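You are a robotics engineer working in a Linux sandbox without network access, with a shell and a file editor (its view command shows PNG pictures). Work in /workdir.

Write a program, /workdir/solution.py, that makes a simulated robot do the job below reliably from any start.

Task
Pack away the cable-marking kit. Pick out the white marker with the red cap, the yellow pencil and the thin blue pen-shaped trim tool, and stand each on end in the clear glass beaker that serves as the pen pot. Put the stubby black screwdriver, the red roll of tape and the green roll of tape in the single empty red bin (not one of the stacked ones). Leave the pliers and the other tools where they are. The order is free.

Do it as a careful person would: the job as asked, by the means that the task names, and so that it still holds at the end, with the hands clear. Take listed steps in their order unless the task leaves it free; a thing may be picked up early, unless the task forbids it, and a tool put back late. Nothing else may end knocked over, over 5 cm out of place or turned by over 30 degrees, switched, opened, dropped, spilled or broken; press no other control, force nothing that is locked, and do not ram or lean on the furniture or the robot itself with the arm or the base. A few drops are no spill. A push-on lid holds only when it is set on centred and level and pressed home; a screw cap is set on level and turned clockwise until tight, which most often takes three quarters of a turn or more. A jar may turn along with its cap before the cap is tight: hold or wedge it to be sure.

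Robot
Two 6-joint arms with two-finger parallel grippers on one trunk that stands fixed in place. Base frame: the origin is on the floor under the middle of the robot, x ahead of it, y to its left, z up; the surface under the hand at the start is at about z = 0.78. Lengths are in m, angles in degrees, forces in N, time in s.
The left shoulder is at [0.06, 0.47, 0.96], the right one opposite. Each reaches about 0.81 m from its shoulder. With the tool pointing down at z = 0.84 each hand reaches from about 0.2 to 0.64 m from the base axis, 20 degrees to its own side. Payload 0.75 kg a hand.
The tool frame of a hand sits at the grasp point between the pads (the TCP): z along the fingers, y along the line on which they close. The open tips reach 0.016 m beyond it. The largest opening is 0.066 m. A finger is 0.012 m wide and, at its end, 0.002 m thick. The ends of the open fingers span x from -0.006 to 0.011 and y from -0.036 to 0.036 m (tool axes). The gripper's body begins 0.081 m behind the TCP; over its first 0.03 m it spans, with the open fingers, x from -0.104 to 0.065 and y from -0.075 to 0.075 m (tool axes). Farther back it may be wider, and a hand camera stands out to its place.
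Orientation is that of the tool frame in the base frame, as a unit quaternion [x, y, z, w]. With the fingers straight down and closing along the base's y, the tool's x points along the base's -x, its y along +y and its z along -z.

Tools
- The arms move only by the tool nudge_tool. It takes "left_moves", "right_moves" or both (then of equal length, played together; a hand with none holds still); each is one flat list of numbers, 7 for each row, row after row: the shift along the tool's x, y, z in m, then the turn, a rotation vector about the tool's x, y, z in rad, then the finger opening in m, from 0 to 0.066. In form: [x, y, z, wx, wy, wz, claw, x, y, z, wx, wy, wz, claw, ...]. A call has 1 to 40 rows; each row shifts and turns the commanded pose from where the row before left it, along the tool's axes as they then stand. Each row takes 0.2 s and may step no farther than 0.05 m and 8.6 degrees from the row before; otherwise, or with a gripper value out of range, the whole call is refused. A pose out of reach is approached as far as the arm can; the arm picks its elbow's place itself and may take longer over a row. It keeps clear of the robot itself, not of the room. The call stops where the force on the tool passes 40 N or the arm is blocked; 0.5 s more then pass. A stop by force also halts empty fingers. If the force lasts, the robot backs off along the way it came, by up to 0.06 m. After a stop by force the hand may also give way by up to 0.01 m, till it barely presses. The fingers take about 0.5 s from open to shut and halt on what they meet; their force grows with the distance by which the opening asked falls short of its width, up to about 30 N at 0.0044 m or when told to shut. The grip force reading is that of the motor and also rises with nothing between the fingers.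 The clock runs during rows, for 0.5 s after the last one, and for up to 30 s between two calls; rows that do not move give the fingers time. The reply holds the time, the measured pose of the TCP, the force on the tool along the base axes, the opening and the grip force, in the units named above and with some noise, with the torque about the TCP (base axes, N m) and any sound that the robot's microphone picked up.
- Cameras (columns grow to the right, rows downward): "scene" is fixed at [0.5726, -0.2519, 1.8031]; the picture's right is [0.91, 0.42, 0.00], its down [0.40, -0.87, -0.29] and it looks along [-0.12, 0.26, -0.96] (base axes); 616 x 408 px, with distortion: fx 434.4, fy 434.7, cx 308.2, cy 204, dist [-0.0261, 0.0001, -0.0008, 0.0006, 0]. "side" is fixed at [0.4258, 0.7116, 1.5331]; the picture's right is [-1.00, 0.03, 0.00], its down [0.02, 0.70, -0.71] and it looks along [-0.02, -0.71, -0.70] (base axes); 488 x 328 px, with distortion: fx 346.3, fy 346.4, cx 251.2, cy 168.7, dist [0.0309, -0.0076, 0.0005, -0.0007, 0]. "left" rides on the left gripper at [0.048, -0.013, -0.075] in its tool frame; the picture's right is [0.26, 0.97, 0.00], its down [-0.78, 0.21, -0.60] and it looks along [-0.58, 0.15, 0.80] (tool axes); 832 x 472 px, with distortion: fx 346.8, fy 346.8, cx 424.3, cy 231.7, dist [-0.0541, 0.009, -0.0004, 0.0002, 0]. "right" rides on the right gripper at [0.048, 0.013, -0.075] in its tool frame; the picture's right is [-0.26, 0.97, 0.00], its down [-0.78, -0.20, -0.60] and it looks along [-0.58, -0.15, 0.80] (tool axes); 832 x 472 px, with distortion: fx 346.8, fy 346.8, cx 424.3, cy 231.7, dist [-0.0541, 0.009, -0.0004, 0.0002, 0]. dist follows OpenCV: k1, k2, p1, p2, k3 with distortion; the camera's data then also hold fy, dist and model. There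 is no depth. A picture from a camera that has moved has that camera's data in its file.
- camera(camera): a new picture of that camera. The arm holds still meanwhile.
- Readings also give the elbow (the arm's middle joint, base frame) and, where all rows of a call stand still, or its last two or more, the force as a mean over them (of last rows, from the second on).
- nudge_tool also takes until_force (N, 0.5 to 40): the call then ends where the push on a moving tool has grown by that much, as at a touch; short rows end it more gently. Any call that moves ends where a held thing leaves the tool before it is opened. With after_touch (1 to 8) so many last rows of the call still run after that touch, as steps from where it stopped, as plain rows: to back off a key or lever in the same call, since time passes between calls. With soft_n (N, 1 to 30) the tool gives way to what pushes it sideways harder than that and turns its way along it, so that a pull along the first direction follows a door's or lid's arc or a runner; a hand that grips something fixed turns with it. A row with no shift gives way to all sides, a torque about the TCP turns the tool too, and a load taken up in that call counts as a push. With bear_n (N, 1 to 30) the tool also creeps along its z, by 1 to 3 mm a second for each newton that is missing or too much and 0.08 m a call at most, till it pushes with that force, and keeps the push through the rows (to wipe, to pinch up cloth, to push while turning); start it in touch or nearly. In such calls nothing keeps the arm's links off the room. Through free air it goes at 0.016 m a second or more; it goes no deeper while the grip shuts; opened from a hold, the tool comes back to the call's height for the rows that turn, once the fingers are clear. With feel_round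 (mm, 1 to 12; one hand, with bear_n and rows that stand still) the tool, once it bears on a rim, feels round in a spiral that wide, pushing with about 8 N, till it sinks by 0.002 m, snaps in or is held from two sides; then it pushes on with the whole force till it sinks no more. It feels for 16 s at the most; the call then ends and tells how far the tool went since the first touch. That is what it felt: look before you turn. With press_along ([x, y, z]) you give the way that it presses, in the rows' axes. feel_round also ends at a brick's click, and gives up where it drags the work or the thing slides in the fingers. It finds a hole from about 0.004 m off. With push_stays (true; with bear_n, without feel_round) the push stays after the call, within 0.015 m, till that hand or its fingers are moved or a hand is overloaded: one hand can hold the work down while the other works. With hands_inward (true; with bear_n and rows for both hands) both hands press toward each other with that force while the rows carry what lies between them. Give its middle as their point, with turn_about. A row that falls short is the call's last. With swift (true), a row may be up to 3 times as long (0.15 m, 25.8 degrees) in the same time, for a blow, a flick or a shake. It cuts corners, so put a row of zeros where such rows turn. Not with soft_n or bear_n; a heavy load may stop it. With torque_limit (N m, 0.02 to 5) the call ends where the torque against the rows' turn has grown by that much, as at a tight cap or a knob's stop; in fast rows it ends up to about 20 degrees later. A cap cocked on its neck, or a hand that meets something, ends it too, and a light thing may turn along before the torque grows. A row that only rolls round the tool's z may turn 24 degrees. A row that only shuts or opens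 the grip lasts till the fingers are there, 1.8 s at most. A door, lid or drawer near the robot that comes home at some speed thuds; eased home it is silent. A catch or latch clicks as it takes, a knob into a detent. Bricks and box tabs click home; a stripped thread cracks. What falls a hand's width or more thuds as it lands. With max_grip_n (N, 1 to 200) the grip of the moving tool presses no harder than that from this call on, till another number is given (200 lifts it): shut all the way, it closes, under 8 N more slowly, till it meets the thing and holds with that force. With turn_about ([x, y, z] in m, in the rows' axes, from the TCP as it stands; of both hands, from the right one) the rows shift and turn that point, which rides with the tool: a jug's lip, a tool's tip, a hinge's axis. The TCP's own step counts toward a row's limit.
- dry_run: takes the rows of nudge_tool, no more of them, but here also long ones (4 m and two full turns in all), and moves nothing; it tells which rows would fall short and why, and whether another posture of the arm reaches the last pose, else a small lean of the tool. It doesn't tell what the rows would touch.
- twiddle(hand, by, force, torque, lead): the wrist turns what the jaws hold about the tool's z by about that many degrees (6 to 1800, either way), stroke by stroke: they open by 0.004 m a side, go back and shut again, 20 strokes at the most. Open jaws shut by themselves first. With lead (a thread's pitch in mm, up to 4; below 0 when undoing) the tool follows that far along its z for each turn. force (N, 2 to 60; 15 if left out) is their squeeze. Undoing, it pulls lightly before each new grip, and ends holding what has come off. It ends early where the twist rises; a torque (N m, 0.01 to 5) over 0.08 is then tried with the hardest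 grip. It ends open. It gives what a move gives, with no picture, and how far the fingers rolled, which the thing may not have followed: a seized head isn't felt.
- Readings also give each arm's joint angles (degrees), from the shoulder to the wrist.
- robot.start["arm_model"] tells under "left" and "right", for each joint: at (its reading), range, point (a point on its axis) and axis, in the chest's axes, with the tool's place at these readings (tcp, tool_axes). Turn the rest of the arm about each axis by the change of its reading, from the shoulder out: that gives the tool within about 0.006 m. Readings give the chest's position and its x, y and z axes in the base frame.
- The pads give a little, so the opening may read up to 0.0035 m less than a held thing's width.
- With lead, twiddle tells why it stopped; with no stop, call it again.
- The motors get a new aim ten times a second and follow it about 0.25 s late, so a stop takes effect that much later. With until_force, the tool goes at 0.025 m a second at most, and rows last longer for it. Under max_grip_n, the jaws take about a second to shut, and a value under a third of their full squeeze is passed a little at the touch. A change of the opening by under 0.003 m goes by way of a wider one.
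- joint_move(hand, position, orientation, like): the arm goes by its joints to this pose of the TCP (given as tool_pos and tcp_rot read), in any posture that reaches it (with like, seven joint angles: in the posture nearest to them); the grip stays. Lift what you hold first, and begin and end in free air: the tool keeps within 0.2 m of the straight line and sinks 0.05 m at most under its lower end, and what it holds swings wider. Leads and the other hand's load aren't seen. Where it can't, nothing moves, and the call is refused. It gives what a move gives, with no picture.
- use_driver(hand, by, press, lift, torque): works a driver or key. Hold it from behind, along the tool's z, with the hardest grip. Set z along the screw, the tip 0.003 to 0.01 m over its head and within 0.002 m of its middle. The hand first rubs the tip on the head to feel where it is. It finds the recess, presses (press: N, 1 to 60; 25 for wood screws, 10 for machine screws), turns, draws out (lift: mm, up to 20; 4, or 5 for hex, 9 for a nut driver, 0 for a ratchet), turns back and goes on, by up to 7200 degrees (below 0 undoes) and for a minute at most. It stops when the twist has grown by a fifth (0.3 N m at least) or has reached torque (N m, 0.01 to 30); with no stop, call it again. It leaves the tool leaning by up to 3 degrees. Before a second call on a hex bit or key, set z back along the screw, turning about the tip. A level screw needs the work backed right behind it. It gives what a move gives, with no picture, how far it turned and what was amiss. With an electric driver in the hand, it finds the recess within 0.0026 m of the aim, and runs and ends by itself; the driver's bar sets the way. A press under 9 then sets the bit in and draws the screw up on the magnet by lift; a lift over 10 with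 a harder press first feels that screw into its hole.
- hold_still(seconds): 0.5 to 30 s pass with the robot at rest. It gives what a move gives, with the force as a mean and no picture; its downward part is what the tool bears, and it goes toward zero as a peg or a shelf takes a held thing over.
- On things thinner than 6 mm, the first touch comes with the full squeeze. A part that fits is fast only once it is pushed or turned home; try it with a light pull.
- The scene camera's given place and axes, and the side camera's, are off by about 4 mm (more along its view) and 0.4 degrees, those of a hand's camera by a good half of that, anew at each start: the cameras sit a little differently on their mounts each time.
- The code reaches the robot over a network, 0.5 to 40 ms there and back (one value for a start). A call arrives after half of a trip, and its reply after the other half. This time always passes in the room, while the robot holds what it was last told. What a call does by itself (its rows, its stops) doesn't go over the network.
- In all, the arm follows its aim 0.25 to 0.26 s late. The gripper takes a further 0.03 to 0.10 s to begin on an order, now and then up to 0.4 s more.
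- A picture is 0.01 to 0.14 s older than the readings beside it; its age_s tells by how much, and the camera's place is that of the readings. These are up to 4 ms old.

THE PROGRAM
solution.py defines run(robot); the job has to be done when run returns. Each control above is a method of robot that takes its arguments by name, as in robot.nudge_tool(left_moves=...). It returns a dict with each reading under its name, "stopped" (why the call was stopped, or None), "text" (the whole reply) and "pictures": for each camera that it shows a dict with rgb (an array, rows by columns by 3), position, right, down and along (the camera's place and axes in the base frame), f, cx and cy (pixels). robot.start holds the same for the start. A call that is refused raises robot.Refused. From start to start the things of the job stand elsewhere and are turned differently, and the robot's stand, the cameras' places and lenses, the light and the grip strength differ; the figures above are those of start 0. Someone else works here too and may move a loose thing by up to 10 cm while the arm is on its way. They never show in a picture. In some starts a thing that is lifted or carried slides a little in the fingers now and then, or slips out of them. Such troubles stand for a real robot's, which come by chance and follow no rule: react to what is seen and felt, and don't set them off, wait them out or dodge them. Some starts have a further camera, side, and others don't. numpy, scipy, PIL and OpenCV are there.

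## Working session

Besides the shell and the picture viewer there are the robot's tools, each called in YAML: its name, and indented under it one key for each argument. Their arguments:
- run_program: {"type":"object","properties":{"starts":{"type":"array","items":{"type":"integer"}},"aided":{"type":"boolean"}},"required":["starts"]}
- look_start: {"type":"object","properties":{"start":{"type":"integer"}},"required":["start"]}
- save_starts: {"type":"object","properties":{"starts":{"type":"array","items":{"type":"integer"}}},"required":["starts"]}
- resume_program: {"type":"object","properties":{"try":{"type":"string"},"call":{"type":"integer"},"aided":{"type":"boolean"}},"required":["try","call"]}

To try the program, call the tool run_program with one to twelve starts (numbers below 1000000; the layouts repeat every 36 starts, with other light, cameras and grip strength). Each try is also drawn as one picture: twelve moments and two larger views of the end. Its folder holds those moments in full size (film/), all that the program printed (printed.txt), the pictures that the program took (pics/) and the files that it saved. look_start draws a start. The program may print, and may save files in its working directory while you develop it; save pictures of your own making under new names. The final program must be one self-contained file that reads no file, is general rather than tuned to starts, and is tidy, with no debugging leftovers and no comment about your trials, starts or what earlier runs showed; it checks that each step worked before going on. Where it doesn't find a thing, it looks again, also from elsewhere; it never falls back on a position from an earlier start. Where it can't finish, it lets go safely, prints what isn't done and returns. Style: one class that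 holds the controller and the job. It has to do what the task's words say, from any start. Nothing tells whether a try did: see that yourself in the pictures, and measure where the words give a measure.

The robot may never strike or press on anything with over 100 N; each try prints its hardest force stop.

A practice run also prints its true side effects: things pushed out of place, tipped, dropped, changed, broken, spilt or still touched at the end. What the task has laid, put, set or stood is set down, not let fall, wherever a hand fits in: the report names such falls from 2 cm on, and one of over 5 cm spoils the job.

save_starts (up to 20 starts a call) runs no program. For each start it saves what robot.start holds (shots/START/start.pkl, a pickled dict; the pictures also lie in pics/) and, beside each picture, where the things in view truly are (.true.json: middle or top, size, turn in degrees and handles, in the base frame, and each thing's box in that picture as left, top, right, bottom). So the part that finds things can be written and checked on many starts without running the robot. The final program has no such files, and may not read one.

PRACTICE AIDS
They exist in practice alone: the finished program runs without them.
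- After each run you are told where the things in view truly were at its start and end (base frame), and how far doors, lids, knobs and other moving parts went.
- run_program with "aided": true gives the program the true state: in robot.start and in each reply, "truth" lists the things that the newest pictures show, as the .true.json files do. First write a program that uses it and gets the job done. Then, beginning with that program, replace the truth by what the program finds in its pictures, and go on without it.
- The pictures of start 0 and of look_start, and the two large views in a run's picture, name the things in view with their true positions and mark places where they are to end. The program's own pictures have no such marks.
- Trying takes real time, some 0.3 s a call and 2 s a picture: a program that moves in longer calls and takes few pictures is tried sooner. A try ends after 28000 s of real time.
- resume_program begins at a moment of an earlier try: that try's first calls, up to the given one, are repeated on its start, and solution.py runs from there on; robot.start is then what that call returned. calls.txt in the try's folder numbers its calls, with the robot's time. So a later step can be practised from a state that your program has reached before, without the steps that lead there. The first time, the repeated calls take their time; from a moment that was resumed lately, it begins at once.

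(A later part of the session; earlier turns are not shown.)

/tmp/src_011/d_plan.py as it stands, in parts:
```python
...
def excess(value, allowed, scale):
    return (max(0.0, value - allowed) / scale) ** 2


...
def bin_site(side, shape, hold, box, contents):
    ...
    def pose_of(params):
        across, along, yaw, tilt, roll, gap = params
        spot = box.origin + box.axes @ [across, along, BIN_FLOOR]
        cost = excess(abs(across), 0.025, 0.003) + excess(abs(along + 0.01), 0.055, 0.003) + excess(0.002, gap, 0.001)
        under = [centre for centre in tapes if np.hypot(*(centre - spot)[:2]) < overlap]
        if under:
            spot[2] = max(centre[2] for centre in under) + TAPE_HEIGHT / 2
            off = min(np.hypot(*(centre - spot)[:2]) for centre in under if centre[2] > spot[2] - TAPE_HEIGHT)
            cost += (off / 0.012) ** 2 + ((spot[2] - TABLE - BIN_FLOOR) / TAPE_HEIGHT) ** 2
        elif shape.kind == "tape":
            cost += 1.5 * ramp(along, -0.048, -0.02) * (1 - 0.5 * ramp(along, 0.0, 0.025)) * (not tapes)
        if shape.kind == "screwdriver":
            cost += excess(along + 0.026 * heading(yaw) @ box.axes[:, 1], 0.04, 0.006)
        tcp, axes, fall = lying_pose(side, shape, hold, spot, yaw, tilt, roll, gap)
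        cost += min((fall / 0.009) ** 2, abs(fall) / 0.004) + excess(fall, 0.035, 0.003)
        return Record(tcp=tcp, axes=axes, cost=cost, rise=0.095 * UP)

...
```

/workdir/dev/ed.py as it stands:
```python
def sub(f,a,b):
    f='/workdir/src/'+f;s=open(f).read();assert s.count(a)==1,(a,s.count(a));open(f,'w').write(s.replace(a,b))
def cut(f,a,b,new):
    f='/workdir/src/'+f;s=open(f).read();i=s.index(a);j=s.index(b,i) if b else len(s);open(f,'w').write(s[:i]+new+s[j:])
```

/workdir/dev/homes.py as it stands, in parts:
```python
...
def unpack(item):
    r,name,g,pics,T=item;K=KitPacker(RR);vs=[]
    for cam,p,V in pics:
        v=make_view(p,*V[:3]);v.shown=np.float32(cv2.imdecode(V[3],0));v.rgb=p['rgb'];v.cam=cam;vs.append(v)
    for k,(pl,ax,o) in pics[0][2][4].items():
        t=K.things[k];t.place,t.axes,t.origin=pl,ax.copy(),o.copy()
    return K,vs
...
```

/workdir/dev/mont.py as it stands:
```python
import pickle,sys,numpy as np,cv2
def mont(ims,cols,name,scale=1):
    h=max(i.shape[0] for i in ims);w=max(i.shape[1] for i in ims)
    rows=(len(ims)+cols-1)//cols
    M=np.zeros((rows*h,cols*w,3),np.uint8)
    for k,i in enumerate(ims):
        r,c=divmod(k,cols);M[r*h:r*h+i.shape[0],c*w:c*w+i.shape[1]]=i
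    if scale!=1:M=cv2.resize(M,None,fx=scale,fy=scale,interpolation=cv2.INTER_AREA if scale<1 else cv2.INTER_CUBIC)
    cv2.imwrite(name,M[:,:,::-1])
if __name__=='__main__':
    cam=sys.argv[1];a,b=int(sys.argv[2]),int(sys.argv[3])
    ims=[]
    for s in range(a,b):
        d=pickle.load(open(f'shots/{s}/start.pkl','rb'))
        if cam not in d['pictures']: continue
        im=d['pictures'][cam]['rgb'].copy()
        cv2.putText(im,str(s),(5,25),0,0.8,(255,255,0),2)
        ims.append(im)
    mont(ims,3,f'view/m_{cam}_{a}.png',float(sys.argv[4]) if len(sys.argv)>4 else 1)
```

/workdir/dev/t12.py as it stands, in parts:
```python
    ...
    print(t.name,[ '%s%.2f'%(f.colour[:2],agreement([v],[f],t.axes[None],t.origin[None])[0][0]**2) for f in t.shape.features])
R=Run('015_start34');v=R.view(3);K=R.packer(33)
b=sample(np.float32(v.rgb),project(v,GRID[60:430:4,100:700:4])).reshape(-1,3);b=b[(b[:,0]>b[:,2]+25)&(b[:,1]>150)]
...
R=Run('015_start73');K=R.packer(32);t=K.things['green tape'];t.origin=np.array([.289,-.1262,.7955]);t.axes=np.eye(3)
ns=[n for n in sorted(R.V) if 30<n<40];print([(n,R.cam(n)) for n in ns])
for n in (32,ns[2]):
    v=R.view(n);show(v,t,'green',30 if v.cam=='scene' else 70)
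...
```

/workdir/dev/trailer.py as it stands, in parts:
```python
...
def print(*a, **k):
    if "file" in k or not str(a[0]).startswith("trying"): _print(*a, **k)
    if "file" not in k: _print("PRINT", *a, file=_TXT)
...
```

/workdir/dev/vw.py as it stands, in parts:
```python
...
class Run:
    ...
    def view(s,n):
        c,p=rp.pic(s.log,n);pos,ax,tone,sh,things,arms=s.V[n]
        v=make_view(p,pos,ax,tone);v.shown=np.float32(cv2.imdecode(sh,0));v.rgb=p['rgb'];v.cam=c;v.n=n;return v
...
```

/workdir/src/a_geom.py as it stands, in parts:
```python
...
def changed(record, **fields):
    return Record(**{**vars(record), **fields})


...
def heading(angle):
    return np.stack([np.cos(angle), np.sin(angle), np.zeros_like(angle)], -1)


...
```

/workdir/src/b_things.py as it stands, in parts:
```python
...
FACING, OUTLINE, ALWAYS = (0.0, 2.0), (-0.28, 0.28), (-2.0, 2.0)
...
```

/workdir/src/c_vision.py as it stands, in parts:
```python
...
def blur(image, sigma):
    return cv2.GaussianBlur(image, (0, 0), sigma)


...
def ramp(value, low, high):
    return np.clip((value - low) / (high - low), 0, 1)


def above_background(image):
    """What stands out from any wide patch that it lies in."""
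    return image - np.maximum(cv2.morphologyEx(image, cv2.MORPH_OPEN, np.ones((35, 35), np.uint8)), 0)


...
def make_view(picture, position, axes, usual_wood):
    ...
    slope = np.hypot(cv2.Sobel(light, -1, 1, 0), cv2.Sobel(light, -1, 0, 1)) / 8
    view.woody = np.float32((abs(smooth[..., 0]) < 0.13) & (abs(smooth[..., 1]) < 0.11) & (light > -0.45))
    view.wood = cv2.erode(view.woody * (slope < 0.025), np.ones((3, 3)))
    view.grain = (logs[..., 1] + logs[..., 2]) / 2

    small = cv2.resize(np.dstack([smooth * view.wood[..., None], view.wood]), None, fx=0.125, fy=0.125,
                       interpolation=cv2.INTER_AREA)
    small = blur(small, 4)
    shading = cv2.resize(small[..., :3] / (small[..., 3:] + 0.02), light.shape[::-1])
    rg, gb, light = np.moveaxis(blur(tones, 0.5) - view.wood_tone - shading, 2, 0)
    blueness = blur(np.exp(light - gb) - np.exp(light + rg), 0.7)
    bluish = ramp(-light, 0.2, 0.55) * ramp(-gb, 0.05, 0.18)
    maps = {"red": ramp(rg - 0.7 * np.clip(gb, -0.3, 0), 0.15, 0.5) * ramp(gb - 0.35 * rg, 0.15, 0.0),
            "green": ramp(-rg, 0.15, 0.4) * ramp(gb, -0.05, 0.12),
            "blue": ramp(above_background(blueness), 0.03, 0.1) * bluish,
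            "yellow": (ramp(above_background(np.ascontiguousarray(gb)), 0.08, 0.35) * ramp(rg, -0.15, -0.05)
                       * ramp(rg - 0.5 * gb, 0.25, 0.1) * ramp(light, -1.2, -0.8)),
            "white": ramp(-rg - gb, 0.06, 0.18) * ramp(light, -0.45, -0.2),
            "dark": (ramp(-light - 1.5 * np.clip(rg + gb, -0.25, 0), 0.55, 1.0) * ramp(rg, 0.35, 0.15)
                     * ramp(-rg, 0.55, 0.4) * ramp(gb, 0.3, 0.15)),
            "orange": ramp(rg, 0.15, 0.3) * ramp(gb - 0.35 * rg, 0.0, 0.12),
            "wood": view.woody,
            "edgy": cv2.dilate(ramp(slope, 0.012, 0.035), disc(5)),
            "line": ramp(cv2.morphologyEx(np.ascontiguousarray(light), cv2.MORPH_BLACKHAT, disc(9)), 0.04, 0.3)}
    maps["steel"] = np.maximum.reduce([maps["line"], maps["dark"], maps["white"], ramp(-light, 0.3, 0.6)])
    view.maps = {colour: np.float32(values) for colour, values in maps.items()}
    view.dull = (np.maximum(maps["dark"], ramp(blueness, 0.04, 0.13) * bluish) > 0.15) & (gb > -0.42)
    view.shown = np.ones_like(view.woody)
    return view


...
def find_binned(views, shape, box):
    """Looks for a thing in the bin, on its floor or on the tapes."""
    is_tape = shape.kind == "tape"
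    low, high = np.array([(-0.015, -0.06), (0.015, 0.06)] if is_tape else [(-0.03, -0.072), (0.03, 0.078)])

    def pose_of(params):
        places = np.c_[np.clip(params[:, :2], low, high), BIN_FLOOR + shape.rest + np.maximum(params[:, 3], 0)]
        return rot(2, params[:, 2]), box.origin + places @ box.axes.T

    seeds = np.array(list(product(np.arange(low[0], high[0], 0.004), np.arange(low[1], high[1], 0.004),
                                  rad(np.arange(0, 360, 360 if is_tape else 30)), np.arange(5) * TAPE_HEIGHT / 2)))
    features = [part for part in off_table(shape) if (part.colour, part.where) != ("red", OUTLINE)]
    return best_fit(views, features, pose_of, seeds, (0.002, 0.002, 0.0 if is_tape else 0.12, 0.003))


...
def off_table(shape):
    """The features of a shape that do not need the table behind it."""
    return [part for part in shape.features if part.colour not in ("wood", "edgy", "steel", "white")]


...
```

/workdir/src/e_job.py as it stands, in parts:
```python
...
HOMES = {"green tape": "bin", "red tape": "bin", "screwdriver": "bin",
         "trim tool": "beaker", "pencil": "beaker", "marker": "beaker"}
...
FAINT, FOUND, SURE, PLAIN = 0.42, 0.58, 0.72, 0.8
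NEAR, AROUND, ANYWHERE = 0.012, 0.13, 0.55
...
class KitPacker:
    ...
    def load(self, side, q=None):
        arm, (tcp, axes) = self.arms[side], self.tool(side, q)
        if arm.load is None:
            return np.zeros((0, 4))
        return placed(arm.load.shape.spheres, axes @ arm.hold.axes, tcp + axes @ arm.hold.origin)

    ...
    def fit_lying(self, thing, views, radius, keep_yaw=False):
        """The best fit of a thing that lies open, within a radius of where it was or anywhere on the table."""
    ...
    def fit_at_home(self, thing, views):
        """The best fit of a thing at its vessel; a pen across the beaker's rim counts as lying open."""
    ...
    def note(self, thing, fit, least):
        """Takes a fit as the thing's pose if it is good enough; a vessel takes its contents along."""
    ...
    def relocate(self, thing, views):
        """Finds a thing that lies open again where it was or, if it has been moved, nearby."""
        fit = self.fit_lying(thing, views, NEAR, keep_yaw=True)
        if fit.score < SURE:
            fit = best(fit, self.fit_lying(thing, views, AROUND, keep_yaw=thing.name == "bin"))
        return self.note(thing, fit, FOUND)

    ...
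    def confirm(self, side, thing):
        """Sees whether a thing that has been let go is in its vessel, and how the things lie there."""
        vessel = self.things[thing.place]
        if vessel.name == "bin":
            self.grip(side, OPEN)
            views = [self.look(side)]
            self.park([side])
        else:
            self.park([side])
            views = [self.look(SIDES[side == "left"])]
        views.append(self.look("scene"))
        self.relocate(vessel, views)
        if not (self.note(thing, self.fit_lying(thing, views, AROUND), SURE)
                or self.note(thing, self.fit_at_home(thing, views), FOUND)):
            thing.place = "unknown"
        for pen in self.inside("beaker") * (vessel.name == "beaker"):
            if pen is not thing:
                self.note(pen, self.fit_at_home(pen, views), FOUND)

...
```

View /workdir/view/a.png

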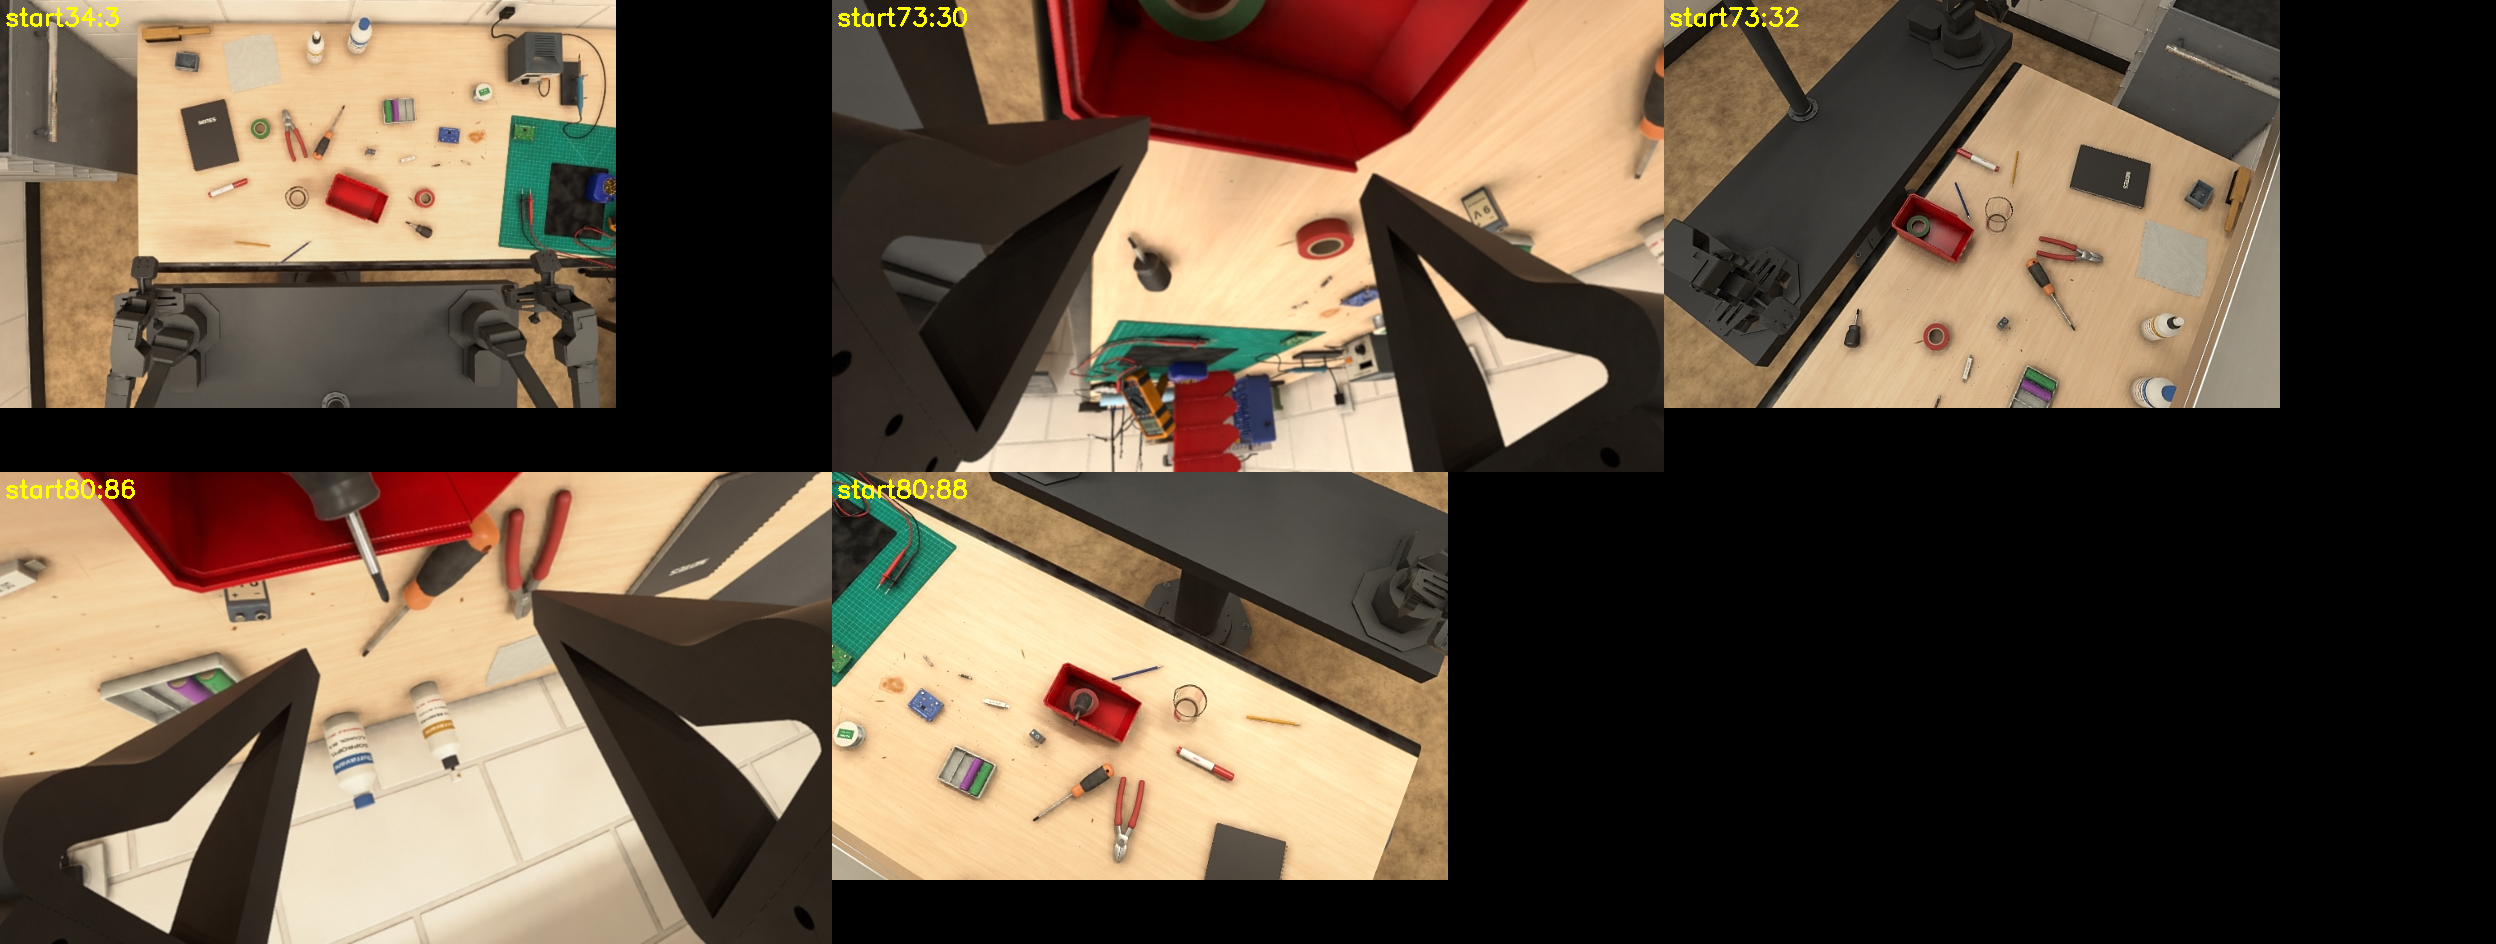

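```bash
export OMP_NUM_THREADS=1; cd /workdir/dev; rm -f ../view/a.png; sed -i 's/K=R.packer(33)/K=R.packer(34)/' t12.py; python3 t12.py
```

```text
150 3042 [240.2 204.8 155.8]
160 3482 [242. 212. 165.]
170 2316 [242.  218.2 173.6]
180 387 [242.6 224.  182.4]
190 8 [238.9 218.  195.1]
200 8 [241.9 226.  206.1]
210 8 [246.  233.3 216.8]
trim tool ['bl0.34', 'bl0.88', 'wo0.95', 'bl0.87', 'bl0.92', 'ed1.00', 'ed0.88']
green tape ['gr0.57', 'gr0.92', 'gr0.99']
screwdriver ['da0.79', 'da1.00', 'st0.65', 'st0.90', 'wo1.00', 'gr0.99', 'or0.98']Traceback (most recent call last):
  File "/workdir/dev/t12.py", line 15, in <module>
    R=Run('015_start73');K=R.packer(32);t=K.things['green tape'];t.origin=np.array([.289,-.1262,.7955]);t.axes=np.eye(3)
                           ~~~~~~~~^^^^
  File "/workdir/dev/vw.py", line 14, in packer
    for k,(pl,ax,o) in s.V[n][4].items():
                       ~~~^^^
KeyError: 32
```

View /workdir/view/a.png

```text
The path /workdir/view/a.png does not exist. Please provide a valid path.
```

```bash
export OMP_NUM_THREADS=1; cd /workdir/dev; python3 - <<'E'
from ed import *
sub('c_vision.py','''    shading = cv2.resize(small[..., :3] / (small[..., 3:] + 0.02), light.shape[::-1])
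    rg, gb, light = np.moveaxis(blur(tones, 0.5) - view.wood_tone - shading, 2, 0)
''','''    wood = np.float32(view.wood_tone) + cv2.resize(small[..., :3] / (small[..., 3:] + 0.02), light.shape[::-1])
    rg, gb, light = np.moveaxis(blur(tones, 0.5) - wood, 2, 0)
    overexposure = ramp(wood[..., 0] + wood[..., 2], 5.42, 5.5) * np.clip(0.2 - wood[..., 0], 0, 0.15)
    overexposure *= ramp(-light, 0.05, 0.3)
    rg, gb, light = rg - overexposure, gb - overexposure / 2, light - overexposure / 2
''')
sub('c_vision.py','above_background(np.ascontiguousarray(gb))','above_background(gb)')
sub('c_vision.py','cv2.morphologyEx(np.ascontiguousarray(light), cv2.MORPH_BLACKHAT','cv2.morphologyEx(light, cv2.MORPH_BLACKHAT')
E
sed -i 's/K=R.packer(32)/K=R.packer(30)/; s/ns=\[n for n in sorted(R.V) if 30<n<40\]/ns=[n for n in sorted(R.V) if 28<n<40]/; s/for n in (32,ns\[2\])/for n in (ns[1],ns[3])/' t12.py; python3 t12.py | tail -n +8
```

```text
trim tool ['bl0.82', 'bl0.81', 'wo0.95', 'bl0.92', 'bl0.87', 'ed1.00', 'ed0.88']
green tape ['gr0.72', 'gr0.85', 'gr0.98']
screwdriver ['da0.89', 'da1.00', 'st0.72', 'st0.88', 'wo1.00', 'gr0.99', 'or0.99']Traceback (most recent call last):
  File "/workdir/dev/t12.py", line 15, in <module>
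    R=Run('015_start73');K=R.packer(30);t=K.things['green tape'];t.origin=np.array([.289,-.1262,.7955]);t.axes=np.eye(3)
                           ~~~~~~~~^^^^
  File "/workdir/dev/vw.py", line 14, in packer
    for k,(pl,ax,o) in s.V[n][4].items():
                       ~~~^^^
KeyError: 30
```

View /workdir/view/a.png

```text
The path /workdir/view/a.png does not exist. Please provide a valid path.
```

```bash
export OMP_NUM_THREADS=1; cd /workdir/dev; sed -i 's/K=R.packer(30)/K=R.packer(31)/' t12.py; python3 t12.py | tail -n +11
```

```text
[(31, 'left'), (33, 'scene'), (34, 'scene'), (36, 'right'), (39, 'right')]
green tape ['gr0.23', 'gr0.96', 'gr1.00']
[[ -36.7   -1.9 -118. ]
 [ -26.4    2.1  -78. ]
 [  -3.2    9.   -56.8]] [ 17.9  24.7 517.8]
green tape ['gr0.44', 'gr0.91', 'gr1.00']
[[ -47.2   -0.5 -121.8]
 [ -37.     5.9  -73.3]
 [ -15.    13.3  -56.4]] [ 20.4  26.1 519.8]
```

View /workdir/view/a.png

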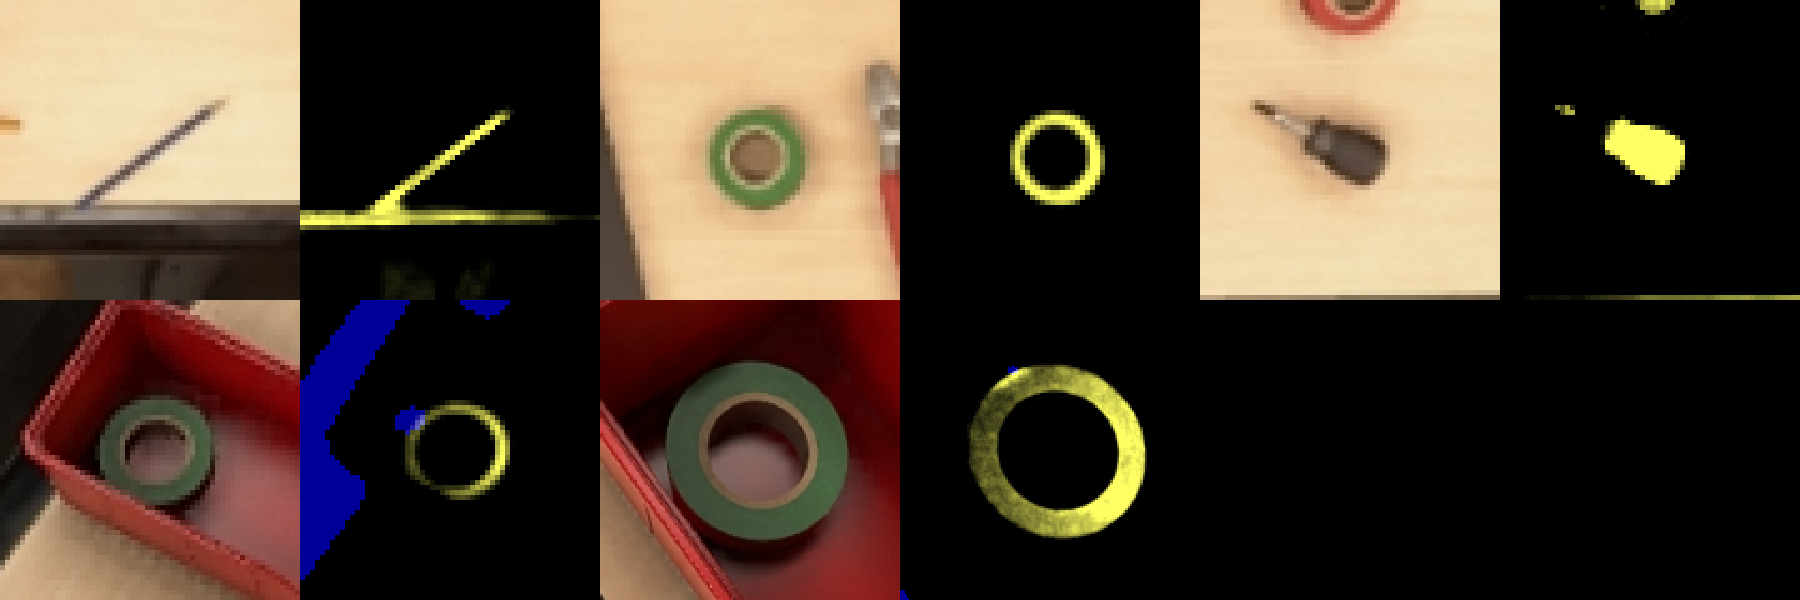

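```bash
export OMP_NUM_THREADS=1; cd /workdir/dev; python3 - <<'E'
from ed import *
sub('c_vision.py','''            "blue": ramp(above''','''            "greenish": ramp(-rg, 0.08, 0.26) * ramp(gb, -0.14, -0.02),
            "blue": ramp(above''')
sub('c_vision.py','''    features = [part for part in off_table(shape) if (part.colour, part.where) != ("red", OUTLINE)]
''','''    features = [changed(part, colour="greenish") if part.colour == "green" and part.present else part
                for part in off_table(shape) if (part.colour, part.where) != ("red", OUTLINE)]
''')
sub('c_vision.py','"""Looks for a thing in the bin, on its floor or on the tapes."""','"""Looks for a thing in the bin, on its floor or on the tapes; the bin\'s red light dulls the green."""')
sub('d_plan.py','''            cost += excess(along + 0.026 * heading(yaw) @ box.axes[:, 1], 0.04, 0.006)
''','''            tip = [across, along, 0.0] + 0.072 * heading(yaw) @ box.axes
            cost += excess(abs(tip[0]), 0.036, 0.004) + excess(abs(tip[1]), 0.08, 0.005)
''')
sub('e_job.py','''        if not (self.note(thing, self.fit_lying(thing, views, AROUND), SURE)
                or self.note(thing, self.fit_at_home(thing, views), FOUND)):
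            thing.place = "unknown"
''','''        if not self.note(thing, self.fit_lying(thing, views, AROUND), SURE):
            fit = self.fit_at_home(thing, views)
            if not self.note(thing, fit, FOUND) and fit.score < FAINT:
                thing.place = "unknown"
''')
E
cat plan1.py; cat > t6b.py <<'E'
from homes import *
D=pickle.load(open(sys.argv[1],'rb'));out='';last=None
for it in D:
    if HOMES[it[1]]!='bin':continue
    K,vs=unpack(it);ves=K.things['bin']
    K.relocate(ves,vs)
    if it[0]!=last:out+=' #'+it[0][9:];last=it[0]
    out+=' |'
    for n in ['green tape','red tape','screwdriver']:
        t=K.things[n];f=K.fit_at_home(t,vs)
        if n==it[1] or t.place!='bin':out+=(' %s%.0f' if t.place=='bin' else ' (%s%.0f)')%(n[0],f.score*100)
print(out)
E
python3 homes.py '015_*' /tmp/h15.pkl; python3 t6b.py /tmp/h15.pkl
```

```text
from load import *
np.set_printoptions(precision=1,suppress=True,linewidth=200)
class R: pass
def setup(s):
    R.start=d=pickle.load(open(f'/workdir/shots/{s}/start.pkl','rb'));K=KitPacker(R)
    import json
    T=truth_of(json.load(open(glob.glob(f'/workdir/shots/{s}/pics/*scene.true.json')[0]))['things'])
    for f in glob.glob(f'/workdir/shots/{s}/pics/*.true.json'):T={**truth_of(json.load(open(f))['things']),**T}
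    p=d['pictures']['scene'];R.camera=lambda camera:d
    v=K.look('scene');K.bare,K.edge=table_top(v);K.bare=GRID[...,0]>K.edge
    for n,(c,y) in T.items():
        t=K.things[n];t.origin=c;t.axes=rot(2,y) if t.shape.kind not in('tape','beaker') else np.eye(3);t.place='table'
    for t in K.things.values():K.note(t,K.fit_on_table(t,[v],.012,True),"table",.6)
    K.map_table(v);return K
if __name__=='__main__':
  for s in map(int,sys.argv[1:]):
    K=setup(s);t0=time.time();o='%2d'%s
    for i in range(10):
        p=K.next_plan()
        if p is None:break
        t,r,g=p.thing,p.release,p.grasp
        t.axes=r.axes@g.hold.axes;t.origin=r.tcp+r.axes@g.hold.origin;t.place=r.goal;z=t.origin[2]
        if r.goal=='table':t.relays+=1;t.origin[2]=TABLE+t.shape.rest;t.axes=rot(2,bearing(t.axes[:,0]));ex=''
        if r.goal=='bin':
            n=sum(np.hypot(*(u.origin-t.origin)[:2])<.028 for u in K.inside('bin') if u is not t);t.origin[2]=TABLE+BIN_FLOOR+t.shape.rest+n*TAPE_HEIGHT;t.axes=rot(2,bearing(t.axes[:,0]));ex='v%.0f^%d f%.0f'%(r.params[1]*1e3,n,(z-t.origin[2])*1e3)
        if r.goal=='beaker':
            b=K.things['beaker'].origin;ra=t.shape.spheres[0,3];f=r.params[2]*heading(r.params[0])+r.params[3]*heading(r.params[0]+np.pi/2);up=unit(.092*UP+(.033-ra)*unit(unit(heading(r.params[0]))*.02-f)-f)
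            ac=heading(bearing(up)+np.pi/2);t.axes=np.c_[up,ac,np.cross(up,ac)];t.origin=b+f+.003*UP+t.shape.half*up;ex='f%.0f'%(r.params[4]*1e3)
        o+='|%s%s%s %.0f+%.0f w%.0f %s'%(t.name[:2],p.side[0].upper(),'>T'*(r.goal=='table'),p.cost-r.cost,r.cost,g.hold.width*1e3,ex)
    print(o,[n for n in HOMES if K.things[n].place!=HOMES[n]],'%.0fs'%(time.time()-t0),flush=True)
72
 #34 | g85 (r53) (s42) | r89 (s52) | s91 #35 | g80 (r54) (s60) | r86 (s50) | s84 #72 | g93 (r58) (s49) | r87 (s54) | s81 #73 | g76 (r62) (s67) | (g25) r94 (s57) | (g21) s90 #74 | g86 (r55) (s63) | r90 (s71) | s86 #75 | g92 (r50) (s47) | r91 (s52) | s82 #76 | g79 (r51) (s44) | r85 (s51) | s87 #77 | g96 (r47) (s46) | r87 (s49) | s91 #78 | g87 (r50) (s50) | r84 (s48) | s81 #79 | g87 (r58) (s55) | r85 (s55) | s84 #80 | g88 (r57) (s43) | r95 (s52) | s90 #81 | g89 (r63) (s49) | r97 (s47) | s94
```

```bash
cd /workdir; ls; wc -l src/*.py; cat dev/build.sh; cat src/a_geom.py src/b_things.py
```

```text
dev
pics
runs
shots
solution.py
src
start0
view
  148 src/a_geom.py
  182 src/b_things.py
  360 src/c_vision.py
  157 src/d_plan.py
  765 src/e_job.py
 1612 total
#!/bin/bash
cd /workdir
python3 - "$1" <<'PY'
import glob,sys
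s="\n".join(open(f).read().rstrip("\n")+"\n" for f in sorted(glob.glob('src/*.py')))
if sys.argv[1]=='dev': s+=open('dev/trailer.py').read()
open('solution.py','w').write(s)
compile(s,'solution.py','exec');print(len(s.split('\n')),'lines')
PY
"""Packs away the cable-marking kit: three pens into the beaker, two tapes and a screwdriver into the bin.

All places are kept in the frame of the scene camera. Hand pictures are matched to the wood grain
that this camera sees, which tells where a hand truly is and so calibrates each arm as it works.
"""
from contextlib import suppress
from functools import lru_cache
from itertools import product
from types import SimpleNamespace as Record

import cv2
import numpy as np
from scipy.optimize import least_squares
from scipy.spatial import ConvexHull, cKDTree
from scipy.spatial.transform import Rotation

rad = np.radians
TABLE = 0.78
UP = np.array([0.0, 0.0, 1.0])
SIDES = ("left", "right")
OPEN = 0.066


class Trouble(Exception):
    """A step did not work and has to be tried afresh."""


def changed(record, **fields):
    return Record(**{**vars(record), **fields})


# ---------------------------------------------------------------- arm

MIRROR = {"left": -1, "right": 1}
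SHOULDER = {side: np.array([0.06, -0.47 * MIRROR[side], 0.96]) for side in SIDES}
UPPER_ARM, FOREARM, HAND = np.array([0.0596, 0.0, 0.3]), 0.3, 0.1997
LOWEST_JOINTS = rad([-165, -95, 33, -160, -95, -168])
HIGHEST_JOINTS = rad([165, 66, 160, 160, 115, 168])


def rot(axis, angle):
    """Rotation matrix (or a stack of them) about axis 0, 1 or 2."""
    i, j = (axis + 1) % 3, (axis + 2) % 3
    matrix = np.zeros(np.shape(angle) + (3, 3))
    matrix[..., axis, axis] = 1
    matrix[..., i, i] = matrix[..., j, j] = np.cos(angle)
    matrix[..., j, i] = np.sin(angle)
    matrix[..., i, j] = -matrix[..., j, i]
    return matrix


def turn(vector):
    return Rotation.from_rotvec(vector).as_matrix()


def turn_of(matrix):
    return Rotation.from_matrix(matrix).as_rotvec()


def angle_between(first, second):
    return np.linalg.norm(turn_of(first.T @ second))


def eased(steps):
    """Shares of a way that is so many steps long, with a half step at either end."""
    count = int(steps) + 2
    return np.r_[np.arange(count - 1) + 0.5, count - 1] / (count - 1)


def wrap(angle):
    return (angle + np.pi) % (2 * np.pi) - np.pi


def unit(vector):
    return vector / np.linalg.norm(vector, axis=-1, keepdims=True)


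def bearing(vector):
    return np.arctan2(vector[..., 1], vector[..., 0])


def heading(angle):
    return np.stack([np.cos(angle), np.sin(angle), np.zeros_like(angle)], -1)


def pointing(azimuth, tilt=0.0, roll=0.0):
    """Tool axes with the fingers tilted from straight down toward an azimuth, then rolled."""
    return rot(2, azimuth) @ rot(1, np.pi - tilt) @ rot(2, roll)


def links(side, q):
    """Elbow, wrist, TCP and tool axes at six joint angles."""
    mirror = MIRROR[side]
    waist = rot(2, mirror * q[0])
    elbow = SHOULDER[side] + waist @ rot(1, q[1]) @ UPPER_ARM
    forearm = waist @ rot(1, q[1] + q[2])
    wrist = elbow + FOREARM * forearm[:, 2]
    axes = forearm @ rot(2, mirror * q[3]) @ rot(1, q[4]) @ rot(2, mirror * q[5])
    return elbow, wrist, wrist + HAND * axes[:, 2], axes


def joints_for(side, tcp, axes, near=None):
    """Elbow-up joint angles for a tool pose, or None if it is out of reach."""
    mirror, upper = MIRROR[side], np.linalg.norm(UPPER_ARM)
    wrist = tcp - HAND * axes[:, 2] - SHOULDER[side]
    cosine = (wrist @ wrist - upper ** 2 - FOREARM ** 2) / (2 * upper * FOREARM)
    if abs(cosine) > 1:
        return None
    waist, bend, kink = bearing(wrist), np.arccos(cosine), np.arctan2(UPPER_ARM[0], UPPER_ARM[2])
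    lean = (np.arctan2(np.hypot(wrist[0], wrist[1]), wrist[2]) - kink
            - np.arctan2(FOREARM * np.sin(bend), upper + FOREARM * cosine))
    rest = (rot(2, waist) @ rot(1, lean + bend + kink)).T @ axes
    twist, roll = bearing(rest[:, 2]), np.arctan2(rest[2, 1], -rest[2, 0])
    pitch = np.arccos(np.clip(rest[2, 2], -1, 1))
    flip = abs(twist) > rad(115) if near is None else abs(wrap(twist - mirror * near[3])) > np.pi / 2
    if flip:
        twist, pitch, roll = wrap(twist + np.pi), -pitch, wrap(roll + np.pi)
    return np.array([mirror * waist, lean, bend + kink, mirror * twist, pitch, mirror * roll])


def joint_lag(side, q, direction):
    """How far the soft joints come to rest from their command, by gravity and by friction."""
    elbow, wrist, tcp, _ = links(side, q)
    levers = (np.array([elbow, wrist, tcp]) - SHOULDER[side]) @ heading(MIRROR[side] * q[0])
    torque = levers @ [8.7, 8.0, 4.4]
    sag = np.array([0.0, 0.17 * torque + 0.12, 0.38, 0.0, 0.1, 0.0])
    friction = np.array([0.17, 0.75 + 0.055 * torque, 0.45, 0.24, 0.2, 0.16])
    return rad(sag - direction * friction)


@lru_cache(maxsize=None)
def hand_spheres(side, opening):
    """The gripper as spheres (x, y, z, radius) in the tool frame."""
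    spheres = []
    depths = [0.014, 0.010, 0.005, 0.0, -0.007, -0.015, -0.024, -0.034, -0.044, -0.054, -0.07]
    for z, sign in product(depths, (-1, 1)):
        radius = np.interp(z, [-0.045, -0.02, 0.0, 0.016], [0.014, 0.0085, 0.004, 0.0015])
        low = np.interp(z, [-0.07, -0.052, 0.016], [-0.022, -0.031, -0.004]) + radius
        high = np.interp(z, [-0.07, -0.05, -0.035, 0.016], [0.022, 0.032, 0.024, 0.008]) - radius
        for x in np.linspace(low, high, int((high - low) / max(radius, 0.003)) + 2):
            spheres.append((x, sign * (opening / 2 + radius), z, radius))
    for x, y in product(np.linspace(-0.02, 0.012, 3), np.linspace(-0.064, 0.064, 11)):
        spheres.append((x, y, -0.093, 0.015))
    spheres += [(x, 0.013 * MIRROR[side], -0.084, r) for x, r in ((0.052, 0.017), (0.032, 0.01))]
    spheres += [(x, y, -0.117, 0.023) for x, y in product((-0.085, -0.06), (-0.008, 0.008))]
    spheres += [(0.0, 0.0, z, 0.036) for z in (-0.125, -0.15, -0.175, -0.2)]
    return np.array(spheres)


# ---------------------------------------------------------------- shapes of the things

FACING, OUTLINE, ALWAYS = (0.0, 2.0), (-0.28, 0.28), (-2.0, 2.0)
BIN_FLOOR, BEAKER_FLOOR, BEAKER_RIM, BEAKER_RADIUS = 0.006, 0.003, 0.095, 0.0343
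TAPE_HEIGHT, TAPE_RADIUS, HOLE_RADIUS = 0.019, 0.031, 0.017


def revolve(profile, step, axis=0):
    """Points and normals on the surface swept by a polyline of (position on the axis, radius)."""
    points, normals = [], []
    for start, end in zip(np.array(profile[:-1]), np.array(profile[1:])):
        count = max(1, round(np.linalg.norm(end - start) / step))
        along, outward = unit(end - start)
        for share in (np.arange(count) + 0.5) / count:
            position, radius = start + share * (end - start)
            angles = np.linspace(0, 2 * np.pi, 2 * max(3, round(np.pi * radius / step)), endpoint=False)
            ring = heading(angles + 2.4 * len(points))
            points.append(radius * ring + position * UP)
            normals.append(along * ring - outward * UP)
    order = [2, 0, 1] if axis == 0 else [0, 1, 2]
    return np.vstack(points)[:, order], np.vstack(normals)[:, order]


def joined(*surfaces):
    return tuple(np.vstack(arrays) for arrays in zip(*surfaces))


def quad(corners, step):
    """Points on a flat four-cornered face."""
    a, b, c, d = np.array(corners)
    u = np.linspace(0, 1, int(np.linalg.norm(b - a) / step) + 2)[:, None, None]
    v = np.linspace(0, 1, int(np.linalg.norm(d - a) / step) + 2)[None, :, None]
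    return ((1 - v) * (a + u * (b - a)) + v * (d + u * (c - d))).reshape(-1, 3)


def outline(points, margin, axis=0):
    """Points and normals that lie a margin off the convex hull, to be used where seen edge-on."""
    normals = np.array([np.cos(lat) * heading(lon) + np.sin(lat) * UP
                        for lat, lon in product(rad(np.arange(-75, 76, 15)), rad(np.arange(0, 360, 15)))])
    normals = normals[:, [2, 0, 1]] if axis == 0 else normals
    reach = normals @ points.T
    n, p = np.nonzero(reach > reach.max(1, keepdims=True) - 1e-4)
    weight = 1 / np.bincount(p)[p] ** 0.7
    chosen = np.searchsorted(np.cumsum(weight), (np.arange(360) + 0.5) / 360 * weight.sum())
    return points[p[chosen]] + margin * normals[n[chosen]], normals[n[chosen]]


def edges(corners, margin):
    """Like an outline, for a body with flat faces: points and normals along the edges of its hull."""
    hull, points, normals = ConvexHull(corners), [], []
    for face, neighbours in enumerate(hull.neighbors):
        for other in neighbours[neighbours > face]:
            start, end = corners[np.intersect1d(*hull.simplices[[face, other]])]
            first, second = hull.equations[[face, other], :3]
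            bend = np.linalg.norm(second - first)
            if bend > 0.3:
                shares = np.linspace(0.05, 0.95, int(np.linalg.norm(end - start) * bend / 0.004) + 1)[:, None]
                fan = (0.618 * np.arange(len(shares))[:, None] % 1 - 0.5) * (1 - 0.3 / bend)
                points.append(start + shares * (end - start))
                normals.append(unit((first + second) / 2 + fan * (second - first)))
    return np.vstack(points) + margin * np.vstack(normals), np.vstack(normals)


def feature(colour, surface, where=FACING, present=True, weight=1.0, hint=False):
    """Probe points at which a colour has to be present or absent; a hint only serves to tell things apart."""
    points, normals = surface
    order = np.random.default_rng(0).permutation(len(points))
    return Record(colour=colour, points=np.float32(np.c_[points, np.ones(len(points))][order]),
                  planes=np.float32(np.c_[normals, (points * normals).sum(1)][order]),
                  where=where, present=present, weight=weight, hint=hint)


def halo(colour, points, margin, axis=0, weight=1.0):
    return feature(colour, outline(points, margin, axis), OUTLINE, False, weight)


def beads(places, radii):
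    """Spheres (x, y, z, radius) along x."""
    return np.c_[places, np.zeros((len(places), 2)), radii * np.ones(len(places))]


def thin_pen(colour):
    """A 0.12 m pen along x with its point at the negative end."""
    body = revolve([(-0.048, 0), (-0.047, 0.0033), (0.0595, 0.0033), (0.06, 0)], 0.003)[0]
    point = revolve([(-0.06, 0), (-0.048, 0.0033)], 0.002)[0]
    ends = [revolve([(x, 0.0015), (x + 0.005, 0.0015)], 0.002) for x in (-0.047, 0.054, -0.054, 0.061)]
    features = [feature(colour, revolve([(-0.046, 0.002), (0.058, 0.002)], 0.005)),
                halo(colour, body, 0.005, weight=2.0),
                feature("wood", outline(body, 0.008), OUTLINE, weight=0.5, hint=True),
                feature(colour, joined(*ends[:2]), ALWAYS, weight=0.2),
                feature(colour, joined(*ends[2:]), ALWAYS, False, 0.2),
                feature("edgy", revolve([(-0.058, 0.001), (-0.054, 0.002)], 0.001), ALWAYS, weight=0.04),
                feature("edgy", revolve([(0.067, 0.002), (0.071, 0.001)], 0.001), ALWAYS, False, 0.04)]
    return Record(kind="pen", colour=colour, rest=0.003, half=0.06, features=features,
                  grips=((0.047, 0.007, 0.0), (-0.038, 0.007, 0.3)), points=np.vstack([body, point]),
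                  spheres=beads(np.linspace(-0.057, 0.057, 24), 0.0035))


def marker():
    """Along x with the cap at the positive end."""
    body = revolve([(-0.0675, 0), (-0.067, 0.0092), (0.067, 0.0092), (0.0675, 0)], 0.003)[0]
    cap = revolve([(0.022, 0.008), (0.066, 0.008), (0.0665, 0)], 0.005)
    plug = revolve([(-0.0665, 0), (-0.066, 0.007), (-0.06, 0.007)], 0.003)
    features = [feature("red", joined(cap, plug), weight=1.2),
                feature("white", revolve([(-0.057, 0.007), (0.018, 0.007)], 0.005), weight=0.7),
                feature("red", revolve([(-0.057, 0.007), (0.018, 0.007)], 0.005), present=False),
                halo("red", body, 0.004), halo("white", body, 0.004, weight=0.5)]
    return Record(kind="pen", colour="red", rest=0.009, half=0.0675, features=features,
                  grips=((0.048, 0.02, 0.3), (-0.048, 0.018, 0.0)), points=body,
                  spheres=beads(np.linspace(-0.06, 0.06, 16), 0.01))


def screwdriver():
    """Along x, from the thickest part of the handle toward the bit."""
    profile = np.array([(-0.018, 0), (-0.017, 0.011), (-0.01, 0.0172), (0.008, 0.0175), (0.025, 0.013),
                        (0.033, 0.0145), (0.035, 0)])
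    handle = revolve(profile, 0.003)[0]
    shaft = revolve([(0.034, 0.003), (0.069, 0.003), (0.072, 0)], 0.003)[0]
    features = [feature("dark", revolve(profile * 0.93, 0.006)), halo("dark", handle, 0.004),
                feature("steel", revolve([(0.038, 0.002), (0.07, 0.002)], 0.003), weight=0.6),
                feature("steel", outline(shaft[shaft[:, 0] > 0.045], 0.005), OUTLINE, False, 0.3),
                feature("wood", outline(handle, 0.012), OUTLINE, weight=0.5, hint=True),
                feature("green", revolve(profile * 0.93, 0.006), present=False, weight=2.0),
                feature("orange", revolve([(-0.032, 0.008), (0.05, 0.008)], 0.005), present=False, weight=4.0)]
    spheres = np.vstack([beads([-0.002, 0.006, 0.015, 0.024], [0.017, 0.017, 0.015, 0.014]),
                         beads(np.linspace(0.038, 0.07, 8), 0.003)])
    return Record(kind="screwdriver", colour="dark", rest=0.0165, features=features,
                  grips=((0.002, 0.034, 0.0), (0.052, 0.006, 1.0)), points=np.vstack([handle, shaft]), spheres=spheres)


def tape(colour):
    """Lying flat, about z."""
    top = TAPE_HEIGHT / 2
    body = revolve([(-top, HOLE_RADIUS), (-top, TAPE_RADIUS), (top, TAPE_RADIUS), (top, HOLE_RADIUS),
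                    (-top, HOLE_RADIUS)], 0.003, 2)[0]
    features = [feature(colour, revolve([(-top, 0.03), (top, 0.03), (top, 0.021)], 0.005, 2)),
                feature(colour, revolve([(top, 0.0195), (top, 0.016)], 0.002, 2), present=False),
                halo(colour, body, 0.004, 2)]
    if colour == "red":
        features.append(feature("green", revolve([(top, 0.028), (top, 0.018)], 0.004, 2), present=False, weight=3.0))
    spheres = np.array([[*(0.025 * heading(angle) + z * UP), 0.0065]
                        for angle, z in product(rad(np.arange(0, 360, 15)), (-0.003, 0.003))])
    return Record(kind="tape", colour=colour, rest=top, features=features, points=body, spheres=spheres)


def beaker():
    """Standing on the origin; the glass shows only as the dark lines of its rim and its foot."""
    def ring(height, radius):
        return revolve([(height - 1e-4, radius), (height, radius)], 0.003, 2)
    features = [feature("line", ring(BEAKER_RIM, BEAKER_RADIUS), ALWAYS),
                feature("line", ring(BEAKER_FLOOR, 0.0235), ALWAYS, weight=0.5, hint=True),
                feature("line", ring(BEAKER_RIM, BEAKER_RADIUS + 0.008), ALWAYS, False, 0.5),
                feature("line", ring(BEAKER_RIM, BEAKER_RADIUS - 0.007), ALWAYS, False, 0.5)]
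    wall = revolve([(0, 0.03), (0.01, 0.032), (BEAKER_RIM - 0.004, 0.032), (BEAKER_RIM + 0.002, 0.037)], 0.003, 2)
    return Record(kind="beaker", colour=None, rest=0.0, points=wall[0], features=features)


def parts_bin():
    """Standing on the origin with the low hopper front toward +y."""
    w, back, foot, step, front, rim, lip = 0.0455, -0.09, 0.067, 0.042, 0.094, 0.079, 0.042
    faces = [[(-w, back, 0), (w, back, 0), (w, back, rim), (-w, back, rim)],
             [(-w, foot, 0), (w, foot, 0), (w, front, lip - 0.015), (-w, front, lip - 0.015)],
             [(-w, front, lip - 0.015), (w, front, lip - 0.015), (w, front, lip), (-w, front, lip)],
             [(-w, back, rim), (w, back, rim), (w, back - 0.005, rim), (-w, back - 0.005, rim)]]
    for x in (-w, w):
        flange = x * 0.053 / w
        faces += [[(x, back, 0), (x, step, 0), (x, step, rim), (x, back, rim)],
                  [(x, step, 0), (x, foot, 0), (x, front, lip), (x, step, rim)],
                  [(x, back, rim), (x, step, rim), (flange, step, rim), (flange, back, rim)]]
    points = np.vstack([quad(face, 0.003) for face in faces])
    inside = points[::41] * [0.9, 0.95, 1]
    corners = np.vstack(faces)
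    features = [feature("red", edges(corners, -0.003), OUTLINE), feature("red", edges(corners, 0.003), OUTLINE, False),
                feature("red", (inside, 0 * inside), ALWAYS, weight=0.4)]
    return Record(kind="bin", colour="red", rest=0.0, points=points, features=features)


SHAPES = {"bin": parts_bin(), "beaker": beaker(), "marker": marker(), "pencil": thin_pen("yellow"),
          "trim tool": thin_pen("blue"), "red tape": tape("red"), "green tape": tape("green"),
          "screwdriver": screwdriver()}
```

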